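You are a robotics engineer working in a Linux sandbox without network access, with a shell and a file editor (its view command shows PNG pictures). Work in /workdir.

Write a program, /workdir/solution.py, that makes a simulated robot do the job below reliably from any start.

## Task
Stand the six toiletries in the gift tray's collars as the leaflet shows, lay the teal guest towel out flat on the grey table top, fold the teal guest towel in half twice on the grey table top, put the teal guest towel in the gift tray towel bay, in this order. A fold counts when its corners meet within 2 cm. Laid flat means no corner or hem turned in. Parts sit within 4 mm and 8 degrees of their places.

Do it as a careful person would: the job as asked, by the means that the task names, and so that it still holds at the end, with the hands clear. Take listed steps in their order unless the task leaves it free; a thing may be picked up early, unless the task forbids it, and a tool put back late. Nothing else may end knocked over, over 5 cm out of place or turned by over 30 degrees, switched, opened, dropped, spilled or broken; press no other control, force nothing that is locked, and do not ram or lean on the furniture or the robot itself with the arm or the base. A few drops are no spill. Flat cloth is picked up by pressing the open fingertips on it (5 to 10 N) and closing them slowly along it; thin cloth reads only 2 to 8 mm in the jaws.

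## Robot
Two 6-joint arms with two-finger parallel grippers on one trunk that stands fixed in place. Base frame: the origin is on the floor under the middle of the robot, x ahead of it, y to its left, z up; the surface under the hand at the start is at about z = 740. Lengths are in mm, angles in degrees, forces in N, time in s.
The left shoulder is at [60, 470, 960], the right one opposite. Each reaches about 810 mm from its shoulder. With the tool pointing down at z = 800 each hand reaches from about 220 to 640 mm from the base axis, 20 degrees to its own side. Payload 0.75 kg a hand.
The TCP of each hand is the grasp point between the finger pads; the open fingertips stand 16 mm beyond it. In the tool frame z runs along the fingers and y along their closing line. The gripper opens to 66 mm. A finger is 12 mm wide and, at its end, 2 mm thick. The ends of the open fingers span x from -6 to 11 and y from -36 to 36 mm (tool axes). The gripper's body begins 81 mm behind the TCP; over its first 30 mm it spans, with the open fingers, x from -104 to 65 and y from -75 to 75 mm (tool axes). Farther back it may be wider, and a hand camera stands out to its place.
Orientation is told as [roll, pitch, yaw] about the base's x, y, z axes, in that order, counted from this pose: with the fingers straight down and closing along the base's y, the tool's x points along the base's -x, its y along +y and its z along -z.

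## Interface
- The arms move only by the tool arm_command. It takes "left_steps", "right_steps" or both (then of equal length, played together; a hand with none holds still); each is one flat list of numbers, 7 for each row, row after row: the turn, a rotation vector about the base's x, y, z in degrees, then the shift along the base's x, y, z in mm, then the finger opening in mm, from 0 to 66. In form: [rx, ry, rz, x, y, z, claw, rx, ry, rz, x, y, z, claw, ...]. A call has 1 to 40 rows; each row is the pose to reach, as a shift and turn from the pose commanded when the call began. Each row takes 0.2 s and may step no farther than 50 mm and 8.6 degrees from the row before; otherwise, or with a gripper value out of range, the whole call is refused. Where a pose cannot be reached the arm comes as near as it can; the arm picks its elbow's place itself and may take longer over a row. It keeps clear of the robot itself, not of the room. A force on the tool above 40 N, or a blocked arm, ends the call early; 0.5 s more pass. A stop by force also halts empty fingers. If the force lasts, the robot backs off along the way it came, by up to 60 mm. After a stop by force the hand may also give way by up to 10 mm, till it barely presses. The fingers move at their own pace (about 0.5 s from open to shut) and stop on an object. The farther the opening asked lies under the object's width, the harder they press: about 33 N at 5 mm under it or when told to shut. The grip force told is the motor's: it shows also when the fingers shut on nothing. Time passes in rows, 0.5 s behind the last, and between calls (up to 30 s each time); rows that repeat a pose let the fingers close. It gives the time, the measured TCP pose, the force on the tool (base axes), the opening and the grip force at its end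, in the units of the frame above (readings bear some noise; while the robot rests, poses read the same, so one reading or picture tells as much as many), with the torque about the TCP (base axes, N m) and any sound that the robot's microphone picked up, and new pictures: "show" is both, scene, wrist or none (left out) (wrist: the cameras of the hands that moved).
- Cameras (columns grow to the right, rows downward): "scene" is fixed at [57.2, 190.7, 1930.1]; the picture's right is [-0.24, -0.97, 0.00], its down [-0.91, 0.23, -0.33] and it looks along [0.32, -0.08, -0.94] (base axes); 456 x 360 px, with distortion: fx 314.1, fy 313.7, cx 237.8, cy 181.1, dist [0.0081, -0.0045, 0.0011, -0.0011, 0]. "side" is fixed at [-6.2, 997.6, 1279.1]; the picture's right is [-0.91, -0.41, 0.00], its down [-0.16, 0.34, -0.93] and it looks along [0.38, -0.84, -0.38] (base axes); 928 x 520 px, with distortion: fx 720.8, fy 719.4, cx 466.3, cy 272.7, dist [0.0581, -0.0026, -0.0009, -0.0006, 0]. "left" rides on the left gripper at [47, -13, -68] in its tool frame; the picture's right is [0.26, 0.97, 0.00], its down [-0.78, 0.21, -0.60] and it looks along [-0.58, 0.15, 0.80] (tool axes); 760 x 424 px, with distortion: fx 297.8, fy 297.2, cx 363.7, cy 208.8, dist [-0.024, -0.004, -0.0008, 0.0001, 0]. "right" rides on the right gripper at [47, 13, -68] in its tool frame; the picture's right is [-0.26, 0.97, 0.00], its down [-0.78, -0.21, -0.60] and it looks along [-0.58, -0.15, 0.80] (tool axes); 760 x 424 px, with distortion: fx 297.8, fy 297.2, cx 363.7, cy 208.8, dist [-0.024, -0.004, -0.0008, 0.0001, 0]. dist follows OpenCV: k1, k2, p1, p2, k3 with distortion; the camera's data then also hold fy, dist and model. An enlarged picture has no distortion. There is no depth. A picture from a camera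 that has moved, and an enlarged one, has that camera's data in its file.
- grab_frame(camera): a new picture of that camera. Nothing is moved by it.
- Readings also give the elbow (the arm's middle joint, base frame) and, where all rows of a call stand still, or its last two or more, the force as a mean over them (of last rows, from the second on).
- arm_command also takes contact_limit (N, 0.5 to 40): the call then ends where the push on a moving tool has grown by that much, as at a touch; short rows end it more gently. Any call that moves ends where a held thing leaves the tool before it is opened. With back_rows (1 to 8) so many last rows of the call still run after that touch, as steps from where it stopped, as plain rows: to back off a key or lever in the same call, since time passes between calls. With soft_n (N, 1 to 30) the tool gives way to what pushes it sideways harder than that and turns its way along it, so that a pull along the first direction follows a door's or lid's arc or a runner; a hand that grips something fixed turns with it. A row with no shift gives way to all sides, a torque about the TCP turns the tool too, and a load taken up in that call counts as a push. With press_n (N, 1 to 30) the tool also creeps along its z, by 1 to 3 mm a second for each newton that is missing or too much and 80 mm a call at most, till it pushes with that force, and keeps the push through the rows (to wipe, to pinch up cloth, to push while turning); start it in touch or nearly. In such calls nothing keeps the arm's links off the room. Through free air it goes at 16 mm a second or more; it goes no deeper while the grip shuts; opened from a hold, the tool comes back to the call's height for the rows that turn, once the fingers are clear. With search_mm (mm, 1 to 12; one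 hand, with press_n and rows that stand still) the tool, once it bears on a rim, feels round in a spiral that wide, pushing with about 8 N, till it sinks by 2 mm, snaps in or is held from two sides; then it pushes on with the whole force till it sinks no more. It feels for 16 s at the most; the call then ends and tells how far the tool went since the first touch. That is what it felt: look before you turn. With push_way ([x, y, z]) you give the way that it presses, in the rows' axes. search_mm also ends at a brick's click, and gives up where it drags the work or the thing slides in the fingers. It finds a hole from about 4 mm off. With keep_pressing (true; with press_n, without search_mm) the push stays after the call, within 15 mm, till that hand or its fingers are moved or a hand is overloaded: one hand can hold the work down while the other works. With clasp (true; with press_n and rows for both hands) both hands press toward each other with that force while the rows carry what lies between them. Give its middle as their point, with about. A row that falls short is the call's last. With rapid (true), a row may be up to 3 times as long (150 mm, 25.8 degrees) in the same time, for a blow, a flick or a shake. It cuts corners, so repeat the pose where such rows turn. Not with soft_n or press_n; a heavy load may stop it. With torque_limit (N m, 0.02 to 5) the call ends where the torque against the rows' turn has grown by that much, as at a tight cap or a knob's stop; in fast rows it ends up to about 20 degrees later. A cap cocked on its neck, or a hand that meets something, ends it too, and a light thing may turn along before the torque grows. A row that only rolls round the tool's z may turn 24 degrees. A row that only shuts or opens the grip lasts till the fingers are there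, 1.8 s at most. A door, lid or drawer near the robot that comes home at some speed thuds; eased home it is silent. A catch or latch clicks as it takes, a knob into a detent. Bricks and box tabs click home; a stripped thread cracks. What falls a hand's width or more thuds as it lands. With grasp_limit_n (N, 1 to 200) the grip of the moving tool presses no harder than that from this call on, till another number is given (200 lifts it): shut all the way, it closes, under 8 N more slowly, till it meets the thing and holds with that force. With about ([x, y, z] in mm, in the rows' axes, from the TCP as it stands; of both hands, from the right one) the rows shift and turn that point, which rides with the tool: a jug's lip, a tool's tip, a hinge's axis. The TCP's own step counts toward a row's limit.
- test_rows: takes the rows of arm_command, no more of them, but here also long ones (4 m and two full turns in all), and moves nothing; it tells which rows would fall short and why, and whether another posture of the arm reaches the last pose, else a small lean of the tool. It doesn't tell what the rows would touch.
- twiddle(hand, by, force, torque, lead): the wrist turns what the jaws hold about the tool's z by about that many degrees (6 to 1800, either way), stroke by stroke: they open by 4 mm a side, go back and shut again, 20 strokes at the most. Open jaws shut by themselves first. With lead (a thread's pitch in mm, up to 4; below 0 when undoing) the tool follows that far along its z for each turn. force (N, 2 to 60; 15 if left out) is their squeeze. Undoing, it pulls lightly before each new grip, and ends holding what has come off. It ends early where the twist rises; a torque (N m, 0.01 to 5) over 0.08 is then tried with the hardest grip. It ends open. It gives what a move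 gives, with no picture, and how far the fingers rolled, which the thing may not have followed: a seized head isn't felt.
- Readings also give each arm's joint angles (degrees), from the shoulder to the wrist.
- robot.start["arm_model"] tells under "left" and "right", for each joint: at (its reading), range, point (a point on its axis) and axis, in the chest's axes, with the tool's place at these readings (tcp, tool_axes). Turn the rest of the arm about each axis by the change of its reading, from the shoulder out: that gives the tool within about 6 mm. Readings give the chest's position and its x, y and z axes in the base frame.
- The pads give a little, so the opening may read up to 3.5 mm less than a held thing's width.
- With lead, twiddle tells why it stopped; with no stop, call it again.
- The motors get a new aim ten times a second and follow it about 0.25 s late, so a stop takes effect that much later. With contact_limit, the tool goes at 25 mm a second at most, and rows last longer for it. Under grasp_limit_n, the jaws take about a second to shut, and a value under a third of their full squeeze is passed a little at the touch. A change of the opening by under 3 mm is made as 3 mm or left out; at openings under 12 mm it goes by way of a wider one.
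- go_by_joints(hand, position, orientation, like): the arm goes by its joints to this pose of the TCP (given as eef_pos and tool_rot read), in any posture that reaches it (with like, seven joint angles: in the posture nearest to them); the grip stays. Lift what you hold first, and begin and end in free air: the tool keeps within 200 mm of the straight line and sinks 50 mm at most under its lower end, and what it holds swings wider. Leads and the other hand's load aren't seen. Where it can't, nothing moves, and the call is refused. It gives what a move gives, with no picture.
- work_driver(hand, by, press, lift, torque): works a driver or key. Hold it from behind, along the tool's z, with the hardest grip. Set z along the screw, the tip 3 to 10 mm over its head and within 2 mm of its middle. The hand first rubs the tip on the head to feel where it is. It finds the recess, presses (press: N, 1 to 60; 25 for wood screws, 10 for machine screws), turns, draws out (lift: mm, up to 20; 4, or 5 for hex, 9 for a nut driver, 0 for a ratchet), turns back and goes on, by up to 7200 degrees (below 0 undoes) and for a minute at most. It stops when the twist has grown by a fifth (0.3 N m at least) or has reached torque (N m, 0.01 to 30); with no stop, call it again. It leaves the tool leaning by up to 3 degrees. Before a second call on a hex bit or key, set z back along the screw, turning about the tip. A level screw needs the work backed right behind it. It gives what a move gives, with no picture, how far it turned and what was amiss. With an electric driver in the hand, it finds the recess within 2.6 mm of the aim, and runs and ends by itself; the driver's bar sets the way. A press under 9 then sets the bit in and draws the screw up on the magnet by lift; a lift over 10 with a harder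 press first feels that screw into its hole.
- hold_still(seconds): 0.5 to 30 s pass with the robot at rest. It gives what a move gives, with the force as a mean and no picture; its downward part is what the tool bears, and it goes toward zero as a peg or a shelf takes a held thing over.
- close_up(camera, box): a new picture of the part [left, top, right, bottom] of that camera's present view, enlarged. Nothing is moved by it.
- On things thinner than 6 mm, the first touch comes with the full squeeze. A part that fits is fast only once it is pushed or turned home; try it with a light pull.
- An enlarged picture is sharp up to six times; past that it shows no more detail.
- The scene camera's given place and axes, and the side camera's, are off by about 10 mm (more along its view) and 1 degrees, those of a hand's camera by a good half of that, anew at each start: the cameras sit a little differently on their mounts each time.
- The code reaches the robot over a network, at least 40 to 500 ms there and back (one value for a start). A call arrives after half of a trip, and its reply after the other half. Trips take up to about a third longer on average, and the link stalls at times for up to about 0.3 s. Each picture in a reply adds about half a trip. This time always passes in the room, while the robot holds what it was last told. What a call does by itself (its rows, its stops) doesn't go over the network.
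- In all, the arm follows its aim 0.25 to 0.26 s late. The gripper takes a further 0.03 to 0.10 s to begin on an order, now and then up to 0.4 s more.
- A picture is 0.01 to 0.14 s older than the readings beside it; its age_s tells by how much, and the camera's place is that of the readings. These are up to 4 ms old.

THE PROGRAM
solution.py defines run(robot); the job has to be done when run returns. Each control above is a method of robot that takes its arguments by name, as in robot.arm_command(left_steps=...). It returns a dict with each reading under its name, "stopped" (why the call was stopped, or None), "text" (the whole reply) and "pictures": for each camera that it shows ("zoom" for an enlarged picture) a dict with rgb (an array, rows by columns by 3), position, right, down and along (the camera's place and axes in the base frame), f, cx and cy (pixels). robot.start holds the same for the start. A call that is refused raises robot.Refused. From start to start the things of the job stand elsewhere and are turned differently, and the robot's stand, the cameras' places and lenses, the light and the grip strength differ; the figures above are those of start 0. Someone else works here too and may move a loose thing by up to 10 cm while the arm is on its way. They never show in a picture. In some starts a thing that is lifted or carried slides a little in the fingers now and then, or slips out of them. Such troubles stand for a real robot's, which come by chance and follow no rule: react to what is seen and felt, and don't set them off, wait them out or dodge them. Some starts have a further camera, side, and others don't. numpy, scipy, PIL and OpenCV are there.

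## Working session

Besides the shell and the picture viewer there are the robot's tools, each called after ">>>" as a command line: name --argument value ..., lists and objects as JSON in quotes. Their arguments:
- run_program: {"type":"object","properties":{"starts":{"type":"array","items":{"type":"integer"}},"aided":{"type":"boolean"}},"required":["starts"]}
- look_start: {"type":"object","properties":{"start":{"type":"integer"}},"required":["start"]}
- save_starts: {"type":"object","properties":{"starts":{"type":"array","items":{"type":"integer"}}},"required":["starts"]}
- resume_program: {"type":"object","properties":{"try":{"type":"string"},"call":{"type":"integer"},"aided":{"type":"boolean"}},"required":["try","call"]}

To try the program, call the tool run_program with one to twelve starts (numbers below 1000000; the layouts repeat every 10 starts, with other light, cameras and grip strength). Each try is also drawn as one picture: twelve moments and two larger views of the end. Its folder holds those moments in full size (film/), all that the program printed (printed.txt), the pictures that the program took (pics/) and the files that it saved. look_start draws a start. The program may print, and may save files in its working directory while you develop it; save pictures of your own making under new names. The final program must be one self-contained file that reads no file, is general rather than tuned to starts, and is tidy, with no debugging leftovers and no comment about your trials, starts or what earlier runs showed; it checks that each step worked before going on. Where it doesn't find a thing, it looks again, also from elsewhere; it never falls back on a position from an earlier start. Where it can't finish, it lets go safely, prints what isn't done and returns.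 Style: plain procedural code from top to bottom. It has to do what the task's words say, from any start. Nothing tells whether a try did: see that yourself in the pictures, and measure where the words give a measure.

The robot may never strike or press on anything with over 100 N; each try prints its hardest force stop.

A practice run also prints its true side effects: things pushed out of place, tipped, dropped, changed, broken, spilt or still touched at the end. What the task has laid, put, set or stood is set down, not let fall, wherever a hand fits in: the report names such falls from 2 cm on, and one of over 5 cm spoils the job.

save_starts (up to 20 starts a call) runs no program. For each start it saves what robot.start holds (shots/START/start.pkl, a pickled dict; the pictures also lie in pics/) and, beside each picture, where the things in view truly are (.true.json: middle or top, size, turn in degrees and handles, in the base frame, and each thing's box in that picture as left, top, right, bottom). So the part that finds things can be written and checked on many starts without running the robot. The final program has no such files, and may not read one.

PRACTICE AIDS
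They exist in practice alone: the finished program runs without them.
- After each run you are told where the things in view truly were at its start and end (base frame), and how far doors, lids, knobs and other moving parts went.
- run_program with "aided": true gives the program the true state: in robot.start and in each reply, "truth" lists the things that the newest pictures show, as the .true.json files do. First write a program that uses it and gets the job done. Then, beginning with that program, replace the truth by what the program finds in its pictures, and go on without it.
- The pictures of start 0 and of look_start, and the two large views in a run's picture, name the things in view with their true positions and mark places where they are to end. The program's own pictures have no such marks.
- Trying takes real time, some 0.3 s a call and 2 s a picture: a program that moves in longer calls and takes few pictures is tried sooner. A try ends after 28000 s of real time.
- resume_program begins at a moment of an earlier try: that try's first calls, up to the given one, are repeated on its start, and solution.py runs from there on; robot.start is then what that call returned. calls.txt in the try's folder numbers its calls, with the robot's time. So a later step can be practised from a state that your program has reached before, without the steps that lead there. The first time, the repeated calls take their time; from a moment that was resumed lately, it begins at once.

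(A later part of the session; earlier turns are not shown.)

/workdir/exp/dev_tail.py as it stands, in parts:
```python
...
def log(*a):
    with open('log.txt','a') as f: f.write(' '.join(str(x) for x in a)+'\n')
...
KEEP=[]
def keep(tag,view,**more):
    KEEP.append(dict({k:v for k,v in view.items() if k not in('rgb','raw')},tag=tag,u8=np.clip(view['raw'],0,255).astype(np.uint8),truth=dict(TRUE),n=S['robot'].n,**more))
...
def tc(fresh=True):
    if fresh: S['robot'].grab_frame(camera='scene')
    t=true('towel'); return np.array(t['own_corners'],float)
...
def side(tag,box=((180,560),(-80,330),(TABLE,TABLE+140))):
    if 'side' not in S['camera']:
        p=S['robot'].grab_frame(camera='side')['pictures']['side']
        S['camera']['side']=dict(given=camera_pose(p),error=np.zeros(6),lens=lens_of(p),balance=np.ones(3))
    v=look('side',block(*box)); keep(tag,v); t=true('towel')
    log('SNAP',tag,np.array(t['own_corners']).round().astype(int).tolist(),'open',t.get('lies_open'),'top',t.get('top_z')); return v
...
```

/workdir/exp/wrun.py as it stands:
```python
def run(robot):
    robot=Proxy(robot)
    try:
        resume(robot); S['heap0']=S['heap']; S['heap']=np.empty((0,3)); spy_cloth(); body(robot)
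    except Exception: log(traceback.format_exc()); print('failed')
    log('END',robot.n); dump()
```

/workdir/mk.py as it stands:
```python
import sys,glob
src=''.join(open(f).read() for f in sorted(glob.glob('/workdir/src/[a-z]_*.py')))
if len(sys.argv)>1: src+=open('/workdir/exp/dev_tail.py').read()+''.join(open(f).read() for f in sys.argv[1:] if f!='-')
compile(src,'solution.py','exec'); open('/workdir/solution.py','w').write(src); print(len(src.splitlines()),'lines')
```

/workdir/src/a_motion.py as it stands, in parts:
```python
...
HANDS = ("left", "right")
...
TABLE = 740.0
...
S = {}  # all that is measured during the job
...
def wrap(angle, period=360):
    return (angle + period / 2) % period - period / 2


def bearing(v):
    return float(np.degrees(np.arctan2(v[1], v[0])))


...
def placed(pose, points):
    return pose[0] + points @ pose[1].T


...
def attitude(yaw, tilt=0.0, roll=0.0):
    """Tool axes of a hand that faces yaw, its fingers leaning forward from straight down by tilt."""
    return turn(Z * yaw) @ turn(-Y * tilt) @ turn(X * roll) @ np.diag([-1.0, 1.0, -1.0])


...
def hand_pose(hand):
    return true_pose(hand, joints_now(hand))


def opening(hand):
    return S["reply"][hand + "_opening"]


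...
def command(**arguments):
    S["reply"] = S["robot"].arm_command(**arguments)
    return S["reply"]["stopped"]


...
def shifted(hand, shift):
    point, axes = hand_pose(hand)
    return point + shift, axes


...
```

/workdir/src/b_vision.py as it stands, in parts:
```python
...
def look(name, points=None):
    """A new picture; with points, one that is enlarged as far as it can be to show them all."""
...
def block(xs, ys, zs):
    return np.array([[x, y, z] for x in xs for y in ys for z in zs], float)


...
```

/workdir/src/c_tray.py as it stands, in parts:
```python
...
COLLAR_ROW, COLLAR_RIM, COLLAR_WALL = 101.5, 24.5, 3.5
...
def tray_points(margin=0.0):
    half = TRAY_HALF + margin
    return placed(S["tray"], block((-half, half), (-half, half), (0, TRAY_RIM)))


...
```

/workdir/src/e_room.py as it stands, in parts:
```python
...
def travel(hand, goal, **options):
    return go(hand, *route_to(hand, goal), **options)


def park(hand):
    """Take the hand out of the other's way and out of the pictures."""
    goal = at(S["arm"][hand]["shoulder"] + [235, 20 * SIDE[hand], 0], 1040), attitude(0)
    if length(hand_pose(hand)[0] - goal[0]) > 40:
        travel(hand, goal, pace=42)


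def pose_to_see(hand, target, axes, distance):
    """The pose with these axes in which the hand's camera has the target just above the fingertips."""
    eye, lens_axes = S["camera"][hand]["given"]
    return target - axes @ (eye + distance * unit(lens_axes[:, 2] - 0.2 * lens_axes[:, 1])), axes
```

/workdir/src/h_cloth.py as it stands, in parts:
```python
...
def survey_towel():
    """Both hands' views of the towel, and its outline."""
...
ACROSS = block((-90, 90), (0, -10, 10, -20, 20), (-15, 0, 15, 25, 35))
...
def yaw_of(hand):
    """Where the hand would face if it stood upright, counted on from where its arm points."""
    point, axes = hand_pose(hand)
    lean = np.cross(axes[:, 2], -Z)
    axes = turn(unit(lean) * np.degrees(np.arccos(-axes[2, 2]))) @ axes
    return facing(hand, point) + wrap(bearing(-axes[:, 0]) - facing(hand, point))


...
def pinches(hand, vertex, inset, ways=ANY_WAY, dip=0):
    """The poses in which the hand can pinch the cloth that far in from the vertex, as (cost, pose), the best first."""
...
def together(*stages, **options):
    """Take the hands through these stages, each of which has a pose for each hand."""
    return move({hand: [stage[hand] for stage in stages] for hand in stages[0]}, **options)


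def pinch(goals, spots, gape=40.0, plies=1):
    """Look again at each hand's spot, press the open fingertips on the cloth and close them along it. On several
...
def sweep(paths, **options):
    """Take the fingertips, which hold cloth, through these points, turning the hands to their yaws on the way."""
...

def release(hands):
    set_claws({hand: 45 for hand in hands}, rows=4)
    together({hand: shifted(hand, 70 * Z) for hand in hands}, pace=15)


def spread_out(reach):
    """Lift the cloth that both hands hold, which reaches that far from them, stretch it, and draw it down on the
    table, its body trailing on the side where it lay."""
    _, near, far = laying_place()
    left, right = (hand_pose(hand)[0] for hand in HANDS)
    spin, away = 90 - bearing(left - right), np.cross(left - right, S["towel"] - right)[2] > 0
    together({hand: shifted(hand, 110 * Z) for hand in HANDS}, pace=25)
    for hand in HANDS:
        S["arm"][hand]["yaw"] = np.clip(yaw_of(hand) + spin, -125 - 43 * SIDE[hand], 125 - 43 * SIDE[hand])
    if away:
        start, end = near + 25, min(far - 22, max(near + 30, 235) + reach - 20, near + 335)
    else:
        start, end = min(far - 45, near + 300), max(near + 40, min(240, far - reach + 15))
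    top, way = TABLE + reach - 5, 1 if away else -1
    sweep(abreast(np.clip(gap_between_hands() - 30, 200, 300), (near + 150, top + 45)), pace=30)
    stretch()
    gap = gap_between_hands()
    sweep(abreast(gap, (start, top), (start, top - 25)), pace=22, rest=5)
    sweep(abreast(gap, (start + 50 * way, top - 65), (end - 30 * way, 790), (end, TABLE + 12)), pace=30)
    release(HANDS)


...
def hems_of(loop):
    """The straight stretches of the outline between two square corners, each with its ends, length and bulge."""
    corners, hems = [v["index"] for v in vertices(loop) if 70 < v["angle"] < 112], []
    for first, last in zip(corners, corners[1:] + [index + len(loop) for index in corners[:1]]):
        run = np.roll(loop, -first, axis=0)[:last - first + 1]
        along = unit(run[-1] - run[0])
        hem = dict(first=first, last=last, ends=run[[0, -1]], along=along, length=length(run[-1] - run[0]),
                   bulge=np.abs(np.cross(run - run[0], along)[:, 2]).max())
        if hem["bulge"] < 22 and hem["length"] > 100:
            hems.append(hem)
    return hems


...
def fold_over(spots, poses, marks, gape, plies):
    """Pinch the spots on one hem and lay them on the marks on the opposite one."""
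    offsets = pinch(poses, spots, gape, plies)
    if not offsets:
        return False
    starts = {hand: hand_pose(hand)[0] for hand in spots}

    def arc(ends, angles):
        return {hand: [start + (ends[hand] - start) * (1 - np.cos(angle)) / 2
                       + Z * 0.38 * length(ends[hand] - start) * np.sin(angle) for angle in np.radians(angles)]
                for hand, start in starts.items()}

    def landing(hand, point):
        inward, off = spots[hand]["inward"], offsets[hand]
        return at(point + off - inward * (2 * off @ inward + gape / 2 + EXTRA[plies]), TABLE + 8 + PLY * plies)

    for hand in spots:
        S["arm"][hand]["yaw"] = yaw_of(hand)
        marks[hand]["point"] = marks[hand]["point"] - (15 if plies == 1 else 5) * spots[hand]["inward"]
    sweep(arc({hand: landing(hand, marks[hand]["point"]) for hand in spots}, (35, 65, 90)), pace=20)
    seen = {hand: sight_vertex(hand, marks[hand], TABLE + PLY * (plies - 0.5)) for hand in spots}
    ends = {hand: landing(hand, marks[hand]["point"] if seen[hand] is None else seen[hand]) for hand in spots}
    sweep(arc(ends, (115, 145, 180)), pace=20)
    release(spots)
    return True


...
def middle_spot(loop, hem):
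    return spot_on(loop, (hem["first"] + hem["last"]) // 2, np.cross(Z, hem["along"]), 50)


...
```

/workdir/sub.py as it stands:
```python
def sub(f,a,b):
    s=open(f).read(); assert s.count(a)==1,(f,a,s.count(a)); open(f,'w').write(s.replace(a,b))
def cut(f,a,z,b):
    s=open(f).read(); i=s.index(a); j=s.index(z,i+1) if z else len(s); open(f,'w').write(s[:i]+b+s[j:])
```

View /workdir/v/a.png

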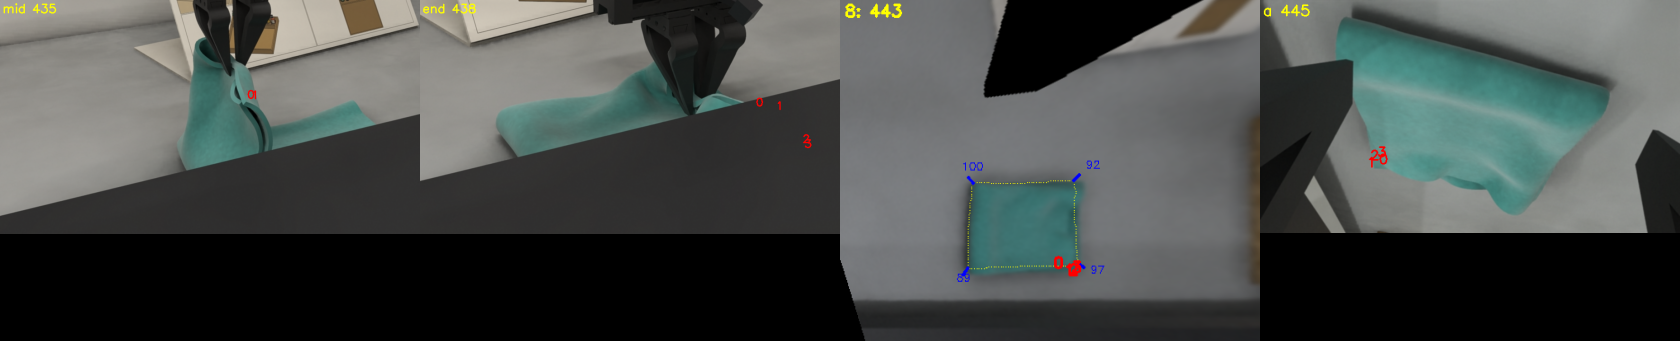

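```bash
cd /workdir; sed -n 1,22p src/c_tray.py; sed -n 243,300p src/g_items.py; sed -n 345,420p src/g_items.py
```

```text
# ---------------------------------------------------------------- the tray

WOOD = 35
TRAY_HALF, TRAY_WALL, TRAY_RIM, TRAY_FLOOR, DIVIDER = 140.0, 6.0, 30.0, 6.0, 66.5
COLLAR_ROW, COLLAR_RIM, COLLAR_WALL = 101.5, 24.5, 3.5
COLLARS = {  # the place along the row, and the half sizes inside
    "shower gel": (112, 15.5), "bath foam": (72, 15.5), "soap": (19, 13.5, 27.5),
    "body butter": (-41, 22.5), "lip balm": (-83.5, 10.5), "bath oil": (-115.5, 12.5)}


def tray_points(margin=0.0):
    half = TRAY_HALF + margin
    return placed(S["tray"], block((-half, half), (-half, half), (0, TRAY_RIM)))


def frame_edges(middle, half_x, half_y, z, sign, spacing):
    """The four sides of a level rectangle, facing outward (sign 1) or inward (sign -1)."""
    corners = middle + np.array([[half_x, half_y, z], [-half_x, half_y, z],
                                 [-half_x, -half_y, z], [half_x, -half_y, z]])
    return joined([line_edges(a, b, sign * np.cross(unit(b - a), Z), spacing)
def collar_pose(name, height=0.0):
    """The pose of an item that stands in its collar, or that high over it."""
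    return chain(S["tray"], (np.array([COLLAR_ROW, COLLARS[S["collar"][name]][0], TRAY_FLOOR + height]), turn(Z * 90)))


def follow_tray(view, doubt, firmly=False):
    """Take the tray's pose from the view; tells whether it was made out, and if asked, firmly both ways."""
    hidden = hidden_by_items(view, None)
    best = fit_tray(view, S["tray"], 0, hidden)
    for shift in (0 * Y, 6 * Y, -6 * Y, 14 * Y, -14 * Y):
        if best[1] < 0.88:
            other = fit_tray(view, chain(S["tray"], (shift, np.eye(3))), doubt, hidden)
            best = other if other[1] > best[1] + 0.04 else best
    pose, share, firmness = best
    if share < 0.58 or (firmly and np.diag(np.linalg.inv(firmness + np.diag([4] * 3 + [0.04] * 3)))[3:5].max() > 0.5):
        return False
    S["tray"] = pose
    S["item"].update({name: collar_pose(name) for name in S["packed"]})
    return True


def regain_tray():
    """Find the tray again from high above."""
    for yaw, aside in ((30, 0), (-20, 110), (70, -110), (10, -110), (50, 110)):
        axes = attitude(yaw, -5)
        travel("right", pose_to_see("right", S["tray"][0] + aside * axes[:, 1], axes, 440), pace=30)
        if "right" in S["held"] and not still_holding("right"):
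            return
        view, last = look("right"), S["tray"]
        for guess in (last, search_tray(view) or last):
            S["tray"] = guess[0], turn(Z * wrap(bearing(guess[1][:, 0]) - bearing(last[1][:, 0]), 90)) @ last[1]
            if follow_tray(view, 30, firmly=True):
                return
        S["tray"] = last
    raise GiveUp("the gift tray is no longer to be seen")


def sight_collar(hand):
    """Hold the item beside its collar and measure the tray; gives the view, or None if the item was lost."""
    name = S["held"][hand][0]
    for _ in range(3):
        for aside, firmly in (((20, -30, 0), True), ((25, -75, 0), True), ((-5, -50, 0), True), ((-30, 0, 0), False)):
            point, axes = collar_pose(name, 48)
            pose = point + S["tray"][1] @ aside, axes
            if clearance(chain(pose, inverse(S["held"][hand][1])), hand_boxes(hand, opening(hand)), obstacles()) > 3:
                if not carry(hand, pose):
                    return None
                view = look(hand)
                if follow_tray(view, 8, firmly):
                    return view
        regain_tray()
        if hand not in S["held"]:
            return None
    raise GiveUp("the collar of the %s cannot be seen" % name)


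def lower_into_collar(hand, aside):
    """Bring the held item straight down into its collar, or back up if it meets the rim; tells whether it is in."""


def seated(view, name):
    """Whether the view shows the item standing in its collar."""
    place = collar_pose(name)
    collar = placed(place, np.r_[ITEMS[name]["body"] * [1.4, 1.4, 0], ITEMS[name]["body"] * [1.4, 1.4, 0] + 19 * Z])
    hidden = hull_mask(view, collar) | hull_mask(view, placed(S["tray"], block((DIVIDER + 4,), (-140, 140), (0, 31))))
    pose, share = fit_item(view, name, place, 3, [1.5, 1.5, 2, 2, 2, 2], hidden)
    top = Z * ITEMS[name]["size"][2]
    S["debug"] = name, placed(pose, top) - placed(place, top), share
    return share > 0.4 and length(placed(pose, top) - placed(place, top)) < 5


def check_collars(names):
    """Look at the row of collars from over the towel bay, and note which of these items stand in theirs."""
    doubtful = list(names)
    for yaw, distance in ((15, 210), (-15, 240), (35, 190)):
        middle = np.mean([collar_pose(name, 30)[0] for name in doubtful], axis=0)
        axes = attitude(bearing(S["tray"][1][:, 0]) + yaw, 5)
        travel("right", raised(pose_to_see("right", middle, axes, distance), TABLE + 120), pace=30)
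        view = look("right")
        if not follow_tray(view, 8):
            regain_tray()
            continue
        doubtful = [name for name in doubtful if not seated(look("right", around(name, collar_pose(name), 15)), name)]
        if not doubtful:
            break
    for name in names:
        if name in S["packed"]:
            S["packed"].remove(name)
        if name not in doubtful:
            S["packed"].append(name)
            S["item"][name] = collar_pose(name)


def search_item(name):
    """Look for a lost item from ever new standpoints."""
    for number in range(10):
        hand = HANDS[number % 2]
        park(HANDS[1 - number % 2])
        note_items([overview(hand, number // 2)], [name])
        if name in S["item"]:
            return
    raise GiveUp("the %s is nowhere to be seen" % name)


def pack(name):
    """Bring one toiletry into its collar, by way of the table's middle if the right hand cannot reach it."""
    for _ in range(12):
        if name not in S["item"]:
            search_item(name)
        pose = S["item"][name]
        costs = {hand: min([entry[0] for entry in grasps(hand, name, pose)] + [np.inf]) for hand in HANDS}
        hand = "right" if costs["right"] < min(costs["left"] + 5, np.inf) else "left"
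        if costs[hand] == np.inf:
            S["ruled out"].append((name, middle_of(name, S["item"].pop(name))))
            continue
        if hand == "left":
            park("right")
        else:
            view = overview("left")
            note_items([view], [other for other in ITEMS if other not in S["packed"] and other != name])
        if not pick(hand, name):
            continue
        if hand == "left" or not standing(S["item"][name]) or opening(hand) > 46:
            set_down(hand)
            continue
        insert(hand)
        if name in S["item"] and length(S["item"][name][0] - collar_pose(name)[0]) < 15:
            check_collars([name])
            if name in S["packed"]:
                return
    raise GiveUp("the %s could not be stood in its collar" % name)
```

```bash
cd /workdir; python3 - <<'E'
from sub import *
f='src/h_cloth.py'
cut(f,'def release','def spread_out','''def release(ways):
    """Open the hands, each shifting its way so that the finger behind stays where it is, and lift them off."""
    command(**{hand + "_steps": [float(v) for width in (12, 22, 32, 42, 42)
                                 for v in (0, 0, 0, *way * (width - opening(hand)) / 2, width)] for hand, way in ways.items()})
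    for hand in ways:
        S["arm"][hand]["claw"] = 42.0
    together({hand: shifted(hand, 70 * Z) for hand in ways}, pace=15)


''')
sub(f,'    release(HANDS)','    release({hand: np.zeros(3) for hand in HANDS})')
sub(f,'    release(spots)','    release({hand: spot["inward"] for hand, spot in spots.items()})')
open(f,'a').write('''

def put_in_bay(loop):
    """Take the folded towel by its open end and draw it down into the bay."""
    hems = sorted(hems_of(loop), key=lambda hem: hem["ends"][:, 1].mean())
    spot = middle_spot(loop, hems[0])
    park("left")
    offsets = pinch(dict(right=pinches("right", spot, 14, ACROSS, 14)[0][1]), dict(right=spot), 60, 4)
    S["arm"]["right"]["yaw"] = yaw_of("right") + wrap(bearing(S["tray"][1][:, 1]) - bearing(spot["inward"]))
    here = hand_pose("right")[0]
    path = placed(S["tray"], np.array([[BAY, 80, 215], [BAY, 80, 170], [BAY, 20, 105], [BAY, -45, 45], [BAY, -60, 22]]))
    sweep(dict(right=[here + 90 * spot["inward"] + 120 * Z, here + 90 * spot["inward"] + 200 * Z]), pace=18)
    sweep(dict(right=path[:2]), pace=25, rest=4)
    sweep(dict(right=path[2:]), pace=18)
    release(dict(right=-S["tray"][1][:, 1]))
''')
sub('src/c_tray.py','COLLAR_ROW, COLLAR_RIM, COLLAR_WALL = 101.5, 24.5, 3.5','BAY, COLLAR_ROW, COLLAR_RIM, COLLAR_WALL = -35.0, 101.5, 24.5, 3.5')
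sub(f,'hem["bulge"] < 22 and hem["length"] > 100','hem["bulge"] < 22 and hem["length"] > 90')
E
cat > exp/w6.py <<'E'
def body(robot):
    loop=survey_towel()[1]; KEEP.clear()
    G=globals(); rl=release; sw=sweep
    def sweep_(*a,**k):
        p=hand_pose('right')[0]
        if p[2]<760: side('pinch',((p[0]-80,p[0]+80),(p[1]-40,p[1]+180),(TABLE,TABLE+50)))
        sw(*a,**k); p=hand_pose('right')[0]
        v=look('scene',block((p[0]-100,p[0]+100),(p[1]-60,p[1]+200),(TABLE,p[2]))) if p[2]<800 else side('sw',((p[0]-80,p[0]+80),(p[1]-40,p[1]+100),(p[2]-190,p[2]+20)))
        if p[2]<800: keep('down',v); log(tc(False).tolist())
    G['sweep']=sweep_
    put_in_bay(loop)
    travel('right',pose_to_see('right',placed(S['tray'],BAY*X),attitude(60,10),300)); keep('end',look('right',tray_points())); log(tc(False).tolist())
E
python3 mk.py exp/w6.py exp/wrun.py
```

```text
2053 lines
```

>>> resume_program --try "027_start8" --call 443 --aided true

```text
start 8: the program ran to its end; ended at 716 s after 22 calls; force stops 0; side effects: none; picture: runs/028_start8/film.png
truly, at the start (base frame, mm): small shower gel bottle middle [365.0, 186.0, 783.0], turned 171.0 degrees; small bath foam bottle middle [486.0, 189.0, 783.0], turned 138.0 degrees; rose soap carton middle [456.0, 260.0, 775.0], turned -11.0 degrees; body butter jar middle [483.0, 16.0, 760.0], turned 115.0 degrees; lip balm stick middle [462.0, 317.0, 773.0], turned 52.0 degrees; bath oil vial middle [294.0, 125.0, 772.0], turned 94.0 degrees; teal guest towel middle [362.0, -147.0, 764.0], its own corners [[359.0, -67.0, 743.0], [306.0, -154.0, 743.0], [308.0, -286.0, 743.0], [415.0, -75.0, 753.0]], 23% lying open; grey table top top [528.0, -150.0, 740.0], turned 90.0 degrees; gift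 tray towel bay top [328.0, -460.0, 746.0], turned 90.0 degrees; gift tray middle [363.0, -460.0, 755.0], turned -90.0 degrees; gift set leaflet middle [708.0, -93.0, 873.0], turned -81.0 degrees
truly, at the end (base frame, mm): small shower gel bottle middle [467.0, -349.0, 789.0], turned -171.0 degrees; small bath foam bottle middle [466.0, -388.0, 789.0], turned 167.0 degrees; rose soap carton middle [467.0, -441.0, 781.0], turned -90.0 degrees; body butter jar middle [467.0, -501.0, 766.0], turned 160.0 degrees; lip balm stick middle [466.0, -545.0, 779.0], turned 2.0 degrees; bath oil vial middle [467.0, -576.0, 778.0], turned 110.0 degrees; teal guest towel middle [326.0, -479.0, 758.0], its own corners [[265.0, -508.0, 766.0], [254.0, -547.0, 765.0], [253.0, -578.0, 755.0], [253.0, -576.0, 749.0]], 28% lying open; grey table top top [528.0, -150.0, 740.0], turned 90.0 degrees; gift tray towel bay top [329.0, -461.0, 746.0], turned 90.0 degrees; gift tray middle [364.0, -461.0, 755.0], turned -90.0 degrees
```

```bash
cd /workdir; ls; wc -l src/*; cat src/h_cloth.py
```

```text
cal0.py
dev.py
exp
kin.py
lastpic.py
lg.sh
mk.py
mont.py
pics
runs
shots
solution.py
src
start0
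sub.py
sv.py
t1.py
t10.py
t11.py
t12.py
t13.py
t14.py
t15.py
t16.py
t17.py
t18.py
t19.py
t2.py
t20.py
t21.py
t22.py
t23.py
t24.py
t25.py
t26.py
t27.py
t28.py
t29.py
t3.py
t30.py
t31.py
t32.py
t33.py
t34.py
t4.py
t5.py
t6.py
t7.py
t8.py
t9.py
tl.sh
v
vis0.py
  258 src/a_motion.py
  268 src/b_vision.py
  116 src/c_tray.py
  245 src/d_things.py
  109 src/e_room.py
  127 src/f_survey.py
  417 src/g_items.py
  380 src/h_cloth.py
 1920 total


# ---------------------------------------------------------------- the towel's outline

TOWEL, PLY = (290.0, 350.0), 6.0
EXTRA = {1: 16, 2: 12}


def outline_of(cloth, low, cell):
    """Points 2 mm apart around a map's patch, anticlockwise."""
    contour = max(cv2.findContours(cloth.astype(np.uint8), cv2.RETR_EXTERNAL, cv2.CHAIN_APPROX_NONE)[0], key=len)
    loop = low + cell * contour[:, 0, ::-1]
    loop = (np.roll(loop, 1, axis=0) + loop + np.roll(loop, -1, axis=0)) / 3
    loop = np.r_[loop, loop[:1]]
    way = np.r_[0, np.cumsum(np.linalg.norm(np.diff(loop, axis=0), axis=1))]
    marks = np.arange(0, way[-1], 2.0)
    return np.c_[np.interp(marks, way, loop[:, 0]), np.interp(marks, way, loop[:, 1]), np.full(len(marks), TABLE)]


def vertices(loop, arm=36):
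    """The outline's convex points, each with its index, its angle, the direction inward and the rim beside it."""
    ahead, behind = (np.roll(loop, sign * arm // 2, axis=0) - loop for sign in (-1, 1))
    angles = np.degrees(np.arctan2(np.cross(ahead, behind)[:, 2], np.sum(ahead * behind, 1))) % 360
    least = np.min([np.roll(angles, shift) for shift in range(-arm // 3, arm // 3 + 1)], axis=0)
    return [dict(index=i, point=loop[i], angle=angles[i], inward=unit(unit(ahead[i]) + unit(behind[i])),
                 rim=np.roll(loop, 28 - i, axis=0)[:57] - loop[i])
            for i in np.flatnonzero((angles == least) & (angles < 150))]


def stand_off(middle):
    """Open both hands and take them high up on either side of the point, looking at it."""
    paths = {}
    for hand in HANDS:
        S["arm"][hand]["claw"] = 66.0
        y = np.clip(middle[1], -120, 160) + SIDE[hand] * 290
        goal = np.array([np.clip(middle[0] - 60, 290, 400), y, 1150]), attitude(-SIDE[hand] * 88, 10)
        paths[hand] = [raised(hand_pose(hand), 900), goal]
    move(paths, pace=42)


def survey_towel():
    """Both hands' views of the towel, and its outline."""
    for _ in range(3):
        stand_off(S["towel"])
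        views = [look(hand) for hand in HANDS]
        cloth = towel_map(views, TABLE + PLY / 2, 2.0)
        if cloth.sum() < 1000:
            cloth = towel_map([look("scene")], TABLE + PLY, 2.0)
            if cloth.sum() < 1000:
                break
            views = []
        last, S["towel"] = S["towel"], at(MAP_LOW + 2.0 * np.argwhere(cloth).mean(0), TABLE)
        if views and length(S["towel"] - last) < 110:
            return views, outline_of(cloth, MAP_LOW, 2.0)
    raise GiveUp("the towel is nowhere to be seen")


# ---------------------------------------------------------------- holding cloth

ANY_WAY = block((0, 180), (0, -15, 15, -30, 30, -45, 45), (-15, 0, 15, 30))  # facing, askew and tilt of a pinch
ACROSS = block((-90, 90), (0, -10, 10, -20, 20), (-15, 0, 15, 25, 35))


def sight_vertex(hand, vertex, z=TABLE + PLY / 2):
    """Where the hand's camera has the vertex from close by; None if it is not there."""
    view, rim = look(hand), vertex["rim"]
    teal = np.minimum(tint(view["rgb"], TEAL, 2.0), 0.09) + np.where(behind_fingers(view), np.nan, 0).astype(np.float32)
    along = unit(rim[6:] - rim[:-6])
    pose, share, _ = fit_edges(view, (at(vertex["point"], z), np.eye(3)),
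                               lambda _: [(teal, 0.02, rim[3:-3], along, np.cross(along, Z))],
                               (16, 10, 6, 4), [0.05, 0.05, 3, 12, 12, 0.05], within=3)
    return at(pose[0], TABLE) if share > 0.4 else None


def yaw_of(hand):
    """Where the hand would face if it stood upright, counted on from where its arm points."""
    point, axes = hand_pose(hand)
    lean = np.cross(axes[:, 2], -Z)
    axes = turn(unit(lean) * np.degrees(np.arccos(-axes[2, 2]))) @ axes
    return facing(hand, point) + wrap(bearing(-axes[:, 0]) - facing(hand, point))


def leaning(hand, point, yaw, points):
    """The pose at the point, facing yaw, that leans no more than reach and room ask for."""
    outward, best = heading(facing(hand, point)), (-np.inf, None)
    for lean in range(0, 76, 5):
        for way in (outward, -X, X) if lean else (X,):
            pose = point, turn(np.cross(way, Z) * lean) @ attitude(yaw)
            margin = min(slack(hand, pose) - 10, trunk_gap(pose), clearance(pose, hand_boxes(None, 10), points) - 12)
            best = max(best, (margin, pose), key=lambda entry: entry[0])
        if best[0] > 0:
            break
    return best[1]


def over(pose, height=70):
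    """The pose from which the hand sees the spot that it is to pinch."""
    return pose[0] + height * Z + (0.3 * height) * unit(pose[1][:, 0] * [1, 1, 0]), pose[1]


def pinches(hand, vertex, inset, ways=ANY_WAY, dip=0):
    """The poses in which the hand can pinch the cloth that far in from the vertex, as (cost, pose), the best first."""
    point, points, found = at(vertex["point"] + inset * vertex["inward"], TABLE + PLY), obstacles(heap=False), []
    for about, askew, tilt in ways:
        pose = point, turn(np.cross(vertex["inward"], Z) * dip) @ attitude(bearing(vertex["inward"]) + about + askew, tilt)
        spare = min(slack(hand, pose), slack(hand, over(pose)))
        if spare > 3 and min(trunk_gap(pose), trunk_gap(over(pose))) > -3:
            room = min(clearance(here, hand_boxes(None, 66), points) for here in (pose, over(pose)))
            if room > 5:
                found.append((abs(askew) / 15 + abs(tilt) / 20 + abs(read_joints(hand, pose)[5]) / 90
                              + max(0, 10 - spare) / 4 + max(0, 20 - room) / 8, pose))
    return sorted(found, key=lambda entry: entry[0])


def hands_apart(poses):
    """The gap between the two hands at these poses."""
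    skin = np.concatenate([block(*np.linspace(*box, 4).T) for box in PALM])
    return clearance(poses["left"], hand_boxes(None, 66), placed(poses["right"], skin))


def two_pinches(pair, *how):
    """The best poses for the left and the right hand on these two vertices, as (cost, poses); None if there are none."""
    options = [(a[0] + b[0], dict(left=a[1], right=b[1]))
               for b in pinches("right", pair["right"], *how)[:12] for a in pinches("left", pair["left"], *how)[:12]]
    for cost, poses in sorted(options, key=lambda entry: entry[0]):
        if hands_apart(poses) > 25 and hands_apart({hand: over(pose) for hand, pose in poses.items()}) > 15:
            return cost, poses
    return None


def together(*stages, **options):
    """Take the hands through these stages, each of which has a pose for each hand."""
    return move({hand: [stage[hand] for stage in stages] for hand in stages[0]}, **options)


def pinch(goals, spots, gape=40.0, plies=1):
    """Look again at each hand's spot, press the open fingertips on the cloth and close them along it. On several
    plies the inner finger stays where it is and pins them. Gives how far from its spot each hand pressed, or None
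    if the cloth was not there."""
    together({hand: raised(over(pose), 960) for hand, pose in goals.items()},
             {hand: over(pose) for hand, pose in goals.items()}, pace=42)
    seen = {hand: sight_vertex(hand, spots[hand], TABLE + PLY * (plies - 0.5)) for hand in goals}
    if any(point is None for point in seen.values()):
        return None
    goals = {hand: (point + seen[hand] - spots[hand]["point"] + 3 * (plies - 1) * Z, axes) for hand, (point, axes) in goals.items()}
    for hand in goals:
        S["arm"][hand]["claw"] = gape
    above = {hand: (point + (10 + PLY * plies) * Z, axes) for hand, (point, axes) in goals.items()}
    together(above, pace=16)
    settle(above, within=2.5, tries=2)
    together(goals, pace=6)

    def press(widths):
        slide = {hand: spots[hand]["inward"] * (plies > 1) / 2 for hand in goals}
        command(press_n=7 + (plies > 1), push_way=[0, 0, -1], **{hand + "_steps": [
            float(v) for width in widths for v in (0, 0, 0, *slide[hand] * (gape - width), width)] for hand in goals})

    press([gape] * 5)
    offsets = {hand: at(hand_pose(hand)[0], TABLE) - seen[hand] for hand in goals}
    press([*np.linspace(gape, 0, 9), 0])
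    set_claws({hand: 0 for hand in goals})
    for hand in goals:
        S["arm"][hand]["lag"] = np.zeros(6)
    return offsets


def gap_between_hands():
    return length(hand_pose("left")[0] - hand_pose("right")[0])


def stretch():
    """Draw the hands apart until the cloth between them is taut."""
    def apart(mm):
        command(**{hand + "_steps": [0, 0, 0, 0, SIDE[hand] * mm / 2, 0, 0] for hand in HANDS})

    apart(20)
    start, asked = gap_between_hands(), 0
    while asked - (gap_between_hands() - start) < 12 and gap_between_hands() < 430:
        apart(20)
        asked += 20
    apart(gap_between_hands() - start - asked - 6)
    for hand in HANDS:
        S["arm"][hand]["lag"] = np.zeros(6)


def laying_place():
    """The middle line of the flat towel, and the least and the greatest x at which it may lie."""
    y, edge, page = max(130.0, S["tray"][0][1] + 350), S["tray"][0][0] - TRAY_HALF - 45, leaflet_points()
    return y, edge + 10, page[np.abs(page[:, 1] - y) < 200, 0].min(initial=700) - 12


def sweep(paths, **options):
    """Take the fingertips, which hold cloth, through these points, turning the hands to their yaws on the way."""
    points, poses = obstacles(heap=False), {}
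    corners = {hand: [hand_pose(hand)[0], *path] for hand, path in paths.items()}
    counts = np.max([np.linalg.norm(np.diff(path, axis=0), axis=1) for path in corners.values()], axis=0) // 60 + 1
    for hand, path in corners.items():
        spots = np.concatenate([np.linspace(a, b, int(count) + 1)[1:] for a, b, count in zip(path, path[1:], counts)])
        yaws = np.linspace(yaw_of(hand), S["arm"][hand]["yaw"], len(spots) + 1)[1:]
        poses[hand] = [leaning(hand, spot, yaw, points) for spot, yaw in zip(spots, yaws)]
    return move(poses, **options)


def abreast(gap, *stages):
    """Paths for both hands, that far apart on either side of the towel's lane, through these (x, z)."""
    return {hand: [np.array([x, laying_place()[0] + SIDE[hand] * gap / 2, z]) for x, z in stages] for hand in HANDS}


def release(ways):
    """Open the hands, each shifting its way so that the finger behind stays where it is, and lift them off."""
    command(**{hand + "_steps": [float(v) for width in (12, 22, 32, 42, 42)
                                 for v in (0, 0, 0, *way * (width - opening(hand)) / 2, width)] for hand, way in ways.items()})
    for hand in ways:
        S["arm"][hand]["claw"] = 42.0
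    together({hand: shifted(hand, 70 * Z) for hand in ways}, pace=15)


def spread_out(reach):
    """Lift the cloth that both hands hold, which reaches that far from them, stretch it, and draw it down on the
    table, its body trailing on the side where it lay."""
    _, near, far = laying_place()
    left, right = (hand_pose(hand)[0] for hand in HANDS)
    spin, away = 90 - bearing(left - right), np.cross(left - right, S["towel"] - right)[2] > 0
    together({hand: shifted(hand, 110 * Z) for hand in HANDS}, pace=25)
    for hand in HANDS:
        S["arm"][hand]["yaw"] = np.clip(yaw_of(hand) + spin, -125 - 43 * SIDE[hand], 125 - 43 * SIDE[hand])
    if away:
        start, end = near + 25, min(far - 22, max(near + 30, 235) + reach - 20, near + 335)
    else:
        start, end = min(far - 45, near + 300), max(near + 40, min(240, far - reach + 15))
    top, way = TABLE + reach - 5, 1 if away else -1
    sweep(abreast(np.clip(gap_between_hands() - 30, 200, 300), (near + 150, top + 45)), pace=30)
    stretch()
    gap = gap_between_hands()
    sweep(abreast(gap, (start, top), (start, top - 25)), pace=22, rest=5)
    sweep(abreast(gap, (start + 50 * way, top - 65), (end - 30 * way, 790), (end, TABLE + 12)), pace=30)
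    release({hand: np.zeros(3) for hand in HANDS})


# ---------------------------------------------------------------- laying the towel flat

def spot_on(loop, index, inward, reach=28):
    """A point of the outline, with the direction inward and that many points of the rim on either side."""
    rim = np.roll(loop, reach - index, axis=0)[:2 * reach + 1]
    return dict(point=rim[reach], inward=inward, rim=rim - rim[reach])


def hems_of(loop):
    """The straight stretches of the outline between two square corners, each with its ends, length and bulge."""
    corners, hems = [v["index"] for v in vertices(loop) if 70 < v["angle"] < 112], []
    for first, last in zip(corners, corners[1:] + [index + len(loop) for index in corners[:1]]):
        run = np.roll(loop, -first, axis=0)[:last - first + 1]
        along = unit(run[-1] - run[0])
        hem = dict(first=first, last=last, ends=run[[0, -1]], along=along, length=length(run[-1] - run[0]),
                   bulge=np.abs(np.cross(run - run[0], along)[:, 2]).max())
        if hem["bulge"] < 22 and hem["length"] > 90:
            hems.append(hem)
    return hems


def hem_pairs(loop, hem, steps=4):
    """Pairs of spots near the ends of a hem, with how much less good they are than its corners."""
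    inward = np.cross(Z, hem["along"])
    return [(a + b, spot_on(loop, hem["first"] + 11 + 12 * a, inward), spot_on(loop, hem["last"] - 11 - 12 * b, inward))
            for a in range(steps) for b in range(steps) if hem["length"] - 24 * (a + b) > 245]


def far_pairs(loop):
    """Pairs of vertices far apart, those first that are likeliest to be the ends of a hem."""
    found = vertices(loop)
    return [(max(a["angle"] - 90, 0) / 15 + max(b["angle"] - 90, 0) / 15 + abs(length(a["point"] - b["point"]) - 320) / 30, a, b)
            for i, a in enumerate(found) for b in found[:i] if length(a["point"] - b["point"]) > 190]


def best_pair(pairs, *how):
    """Of these (cost, spot, spot), the pair that the hands can best pinch, as (spots, poses); None if there is none."""
    best = np.inf, None
    for cost, *spots in sorted(pairs, key=lambda entry: entry[0]):
        for a, b in (spots, spots[::-1]):
            pair = dict(left=a, right=b)
            found = cost < best[0] and abs(wrap(bearing(a["point"] - b["point"]) - 90)) < 110 and two_pinches(pair, *how)
            if found and cost + found[0] < best[0]:
                best = cost + found[0], (pair, found[1])
    return best[1]


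def lies_flat(hems):
    """Whether the outline is that of the whole towel, and where and how the folds need it."""
    y, near, _ = laying_place()
    sizes = [hem["length"] - TOWEL[int(abs(hem["along"][1]) > 0.95)] for hem in hems]
    corners = np.array([hem["ends"][0] for hem in hems])
    return (len(hems) == 4 and max(np.abs(sizes)) < 14 and max(hem["bulge"] for hem in hems) < 9
            and corners[:, 0].min() > near - 8 and abs(corners[:, 1].mean() - y) < 45)


def next_hold(loop):
    """Where to take the towel so that spreading it opens it most: (spots, poses, how far the cloth reaches)."""
    hems = [hem for hem in hems_of(loop) if 255 < hem["length"] < TOWEL[1] + 20]
    long = [hem for hem in hems if hem["length"] > TOWEL[0] + 22]
    if not long and len(hems) == 4:
        long = [hem for hem in hems if abs(hem["along"][0]) > 0.7]
    for chosen, reach in ((long, TOWEL[0]), ([hem for hem in hems if hem["length"] > TOWEL[0] - 20], TOWEL[1])):
        found = best_pair([pair for hem in chosen for pair in hem_pairs(loop, hem)], 18)
        if found:
            return *found, reach
    found = best_pair(far_pairs(loop), 22)
    return found and (*found, TOWEL[1] + 20)


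def lay_flat():
    for _ in range(14):
        loop = survey_towel()[1]
        if lies_flat(hems_of(loop)):
            return
        hold = next_hold(loop)
        if hold and pinch(hold[1], hold[0]):
            spread_out(hold[2])
    raise GiveUp("the towel does not come to lie flat")


# ---------------------------------------------------------------- folding

def fold_over(spots, poses, marks, gape, plies):
    """Pinch the spots on one hem and lay them on the marks on the opposite one."""
    offsets = pinch(poses, spots, gape, plies)
    if not offsets:
        return False
    starts = {hand: hand_pose(hand)[0] for hand in spots}

    def arc(ends, angles):
        return {hand: [start + (ends[hand] - start) * (1 - np.cos(angle)) / 2
                       + Z * 0.38 * length(ends[hand] - start) * np.sin(angle) for angle in np.radians(angles)]
                for hand, start in starts.items()}

    def landing(hand, point):
        inward, off = spots[hand]["inward"], offsets[hand]
        return at(point + off - inward * (2 * off @ inward + gape / 2 + EXTRA[plies]), TABLE + 8 + PLY * plies)

    for hand in spots:
        S["arm"][hand]["yaw"] = yaw_of(hand)
        marks[hand]["point"] = marks[hand]["point"] - (15 if plies == 1 else 5) * spots[hand]["inward"]
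    sweep(arc({hand: landing(hand, marks[hand]["point"]) for hand in spots}, (35, 65, 90)), pace=20)
    seen = {hand: sight_vertex(hand, marks[hand], TABLE + PLY * (plies - 0.5)) for hand in spots}
    ends = {hand: landing(hand, marks[hand]["point"] if seen[hand] is None else seen[hand]) for hand in spots}
    sweep(arc(ends, (115, 145, 180)), pace=20)
    release({hand: spot["inward"] for hand, spot in spots.items()})
    return True


def fold_once(loop):
    hems = sorted(hems_of(loop), key=lambda hem: hem["ends"][:, 0].mean())
    spots, poses = best_pair(hem_pairs(loop, hems[-1], 1), 8, ACROSS)
    _, left, right = hem_pairs(loop, hems[0], 1)[0]
    return fold_over(spots, poses, dict(left=left, right=right), 40, 1)


def middle_spot(loop, hem):
    return spot_on(loop, (hem["first"] + hem["last"]) // 2, np.cross(Z, hem["along"]), 50)


def fold_again(loop):
    hems = sorted(hems_of(loop), key=lambda hem: hem["ends"][:, 1].mean())
    spot, mark = middle_spot(loop, hems[-1]), middle_spot(loop, hems[0])
    park("right")
    return fold_over(dict(left=spot), dict(left=pinches("left", spot, 10, ACROSS, 9)[0][1]), dict(left=mark), 46, 2)


def put_in_bay(loop):
    """Take the folded towel by its open end and draw it down into the bay."""
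    hems = sorted(hems_of(loop), key=lambda hem: hem["ends"][:, 1].mean())
    spot = middle_spot(loop, hems[0])
    park("left")
    offsets = pinch(dict(right=pinches("right", spot, 14, ACROSS, 14)[0][1]), dict(right=spot), 60, 4)
    S["arm"]["right"]["yaw"] = yaw_of("right") + wrap(bearing(S["tray"][1][:, 1]) - bearing(spot["inward"]))
    here = hand_pose("right")[0]
    path = placed(S["tray"], np.array([[BAY, 80, 215], [BAY, 80, 170], [BAY, 20, 105], [BAY, -45, 45], [BAY, -60, 22]]))
    sweep(dict(right=[here + 90 * spot["inward"] + 120 * Z, here + 90 * spot["inward"] + 200 * Z]), pace=18)
    sweep(dict(right=path[:2]), pace=25, rest=4)
    sweep(dict(right=path[2:]), pace=18)
    release(dict(right=-S["tray"][1][:, 1]))
```

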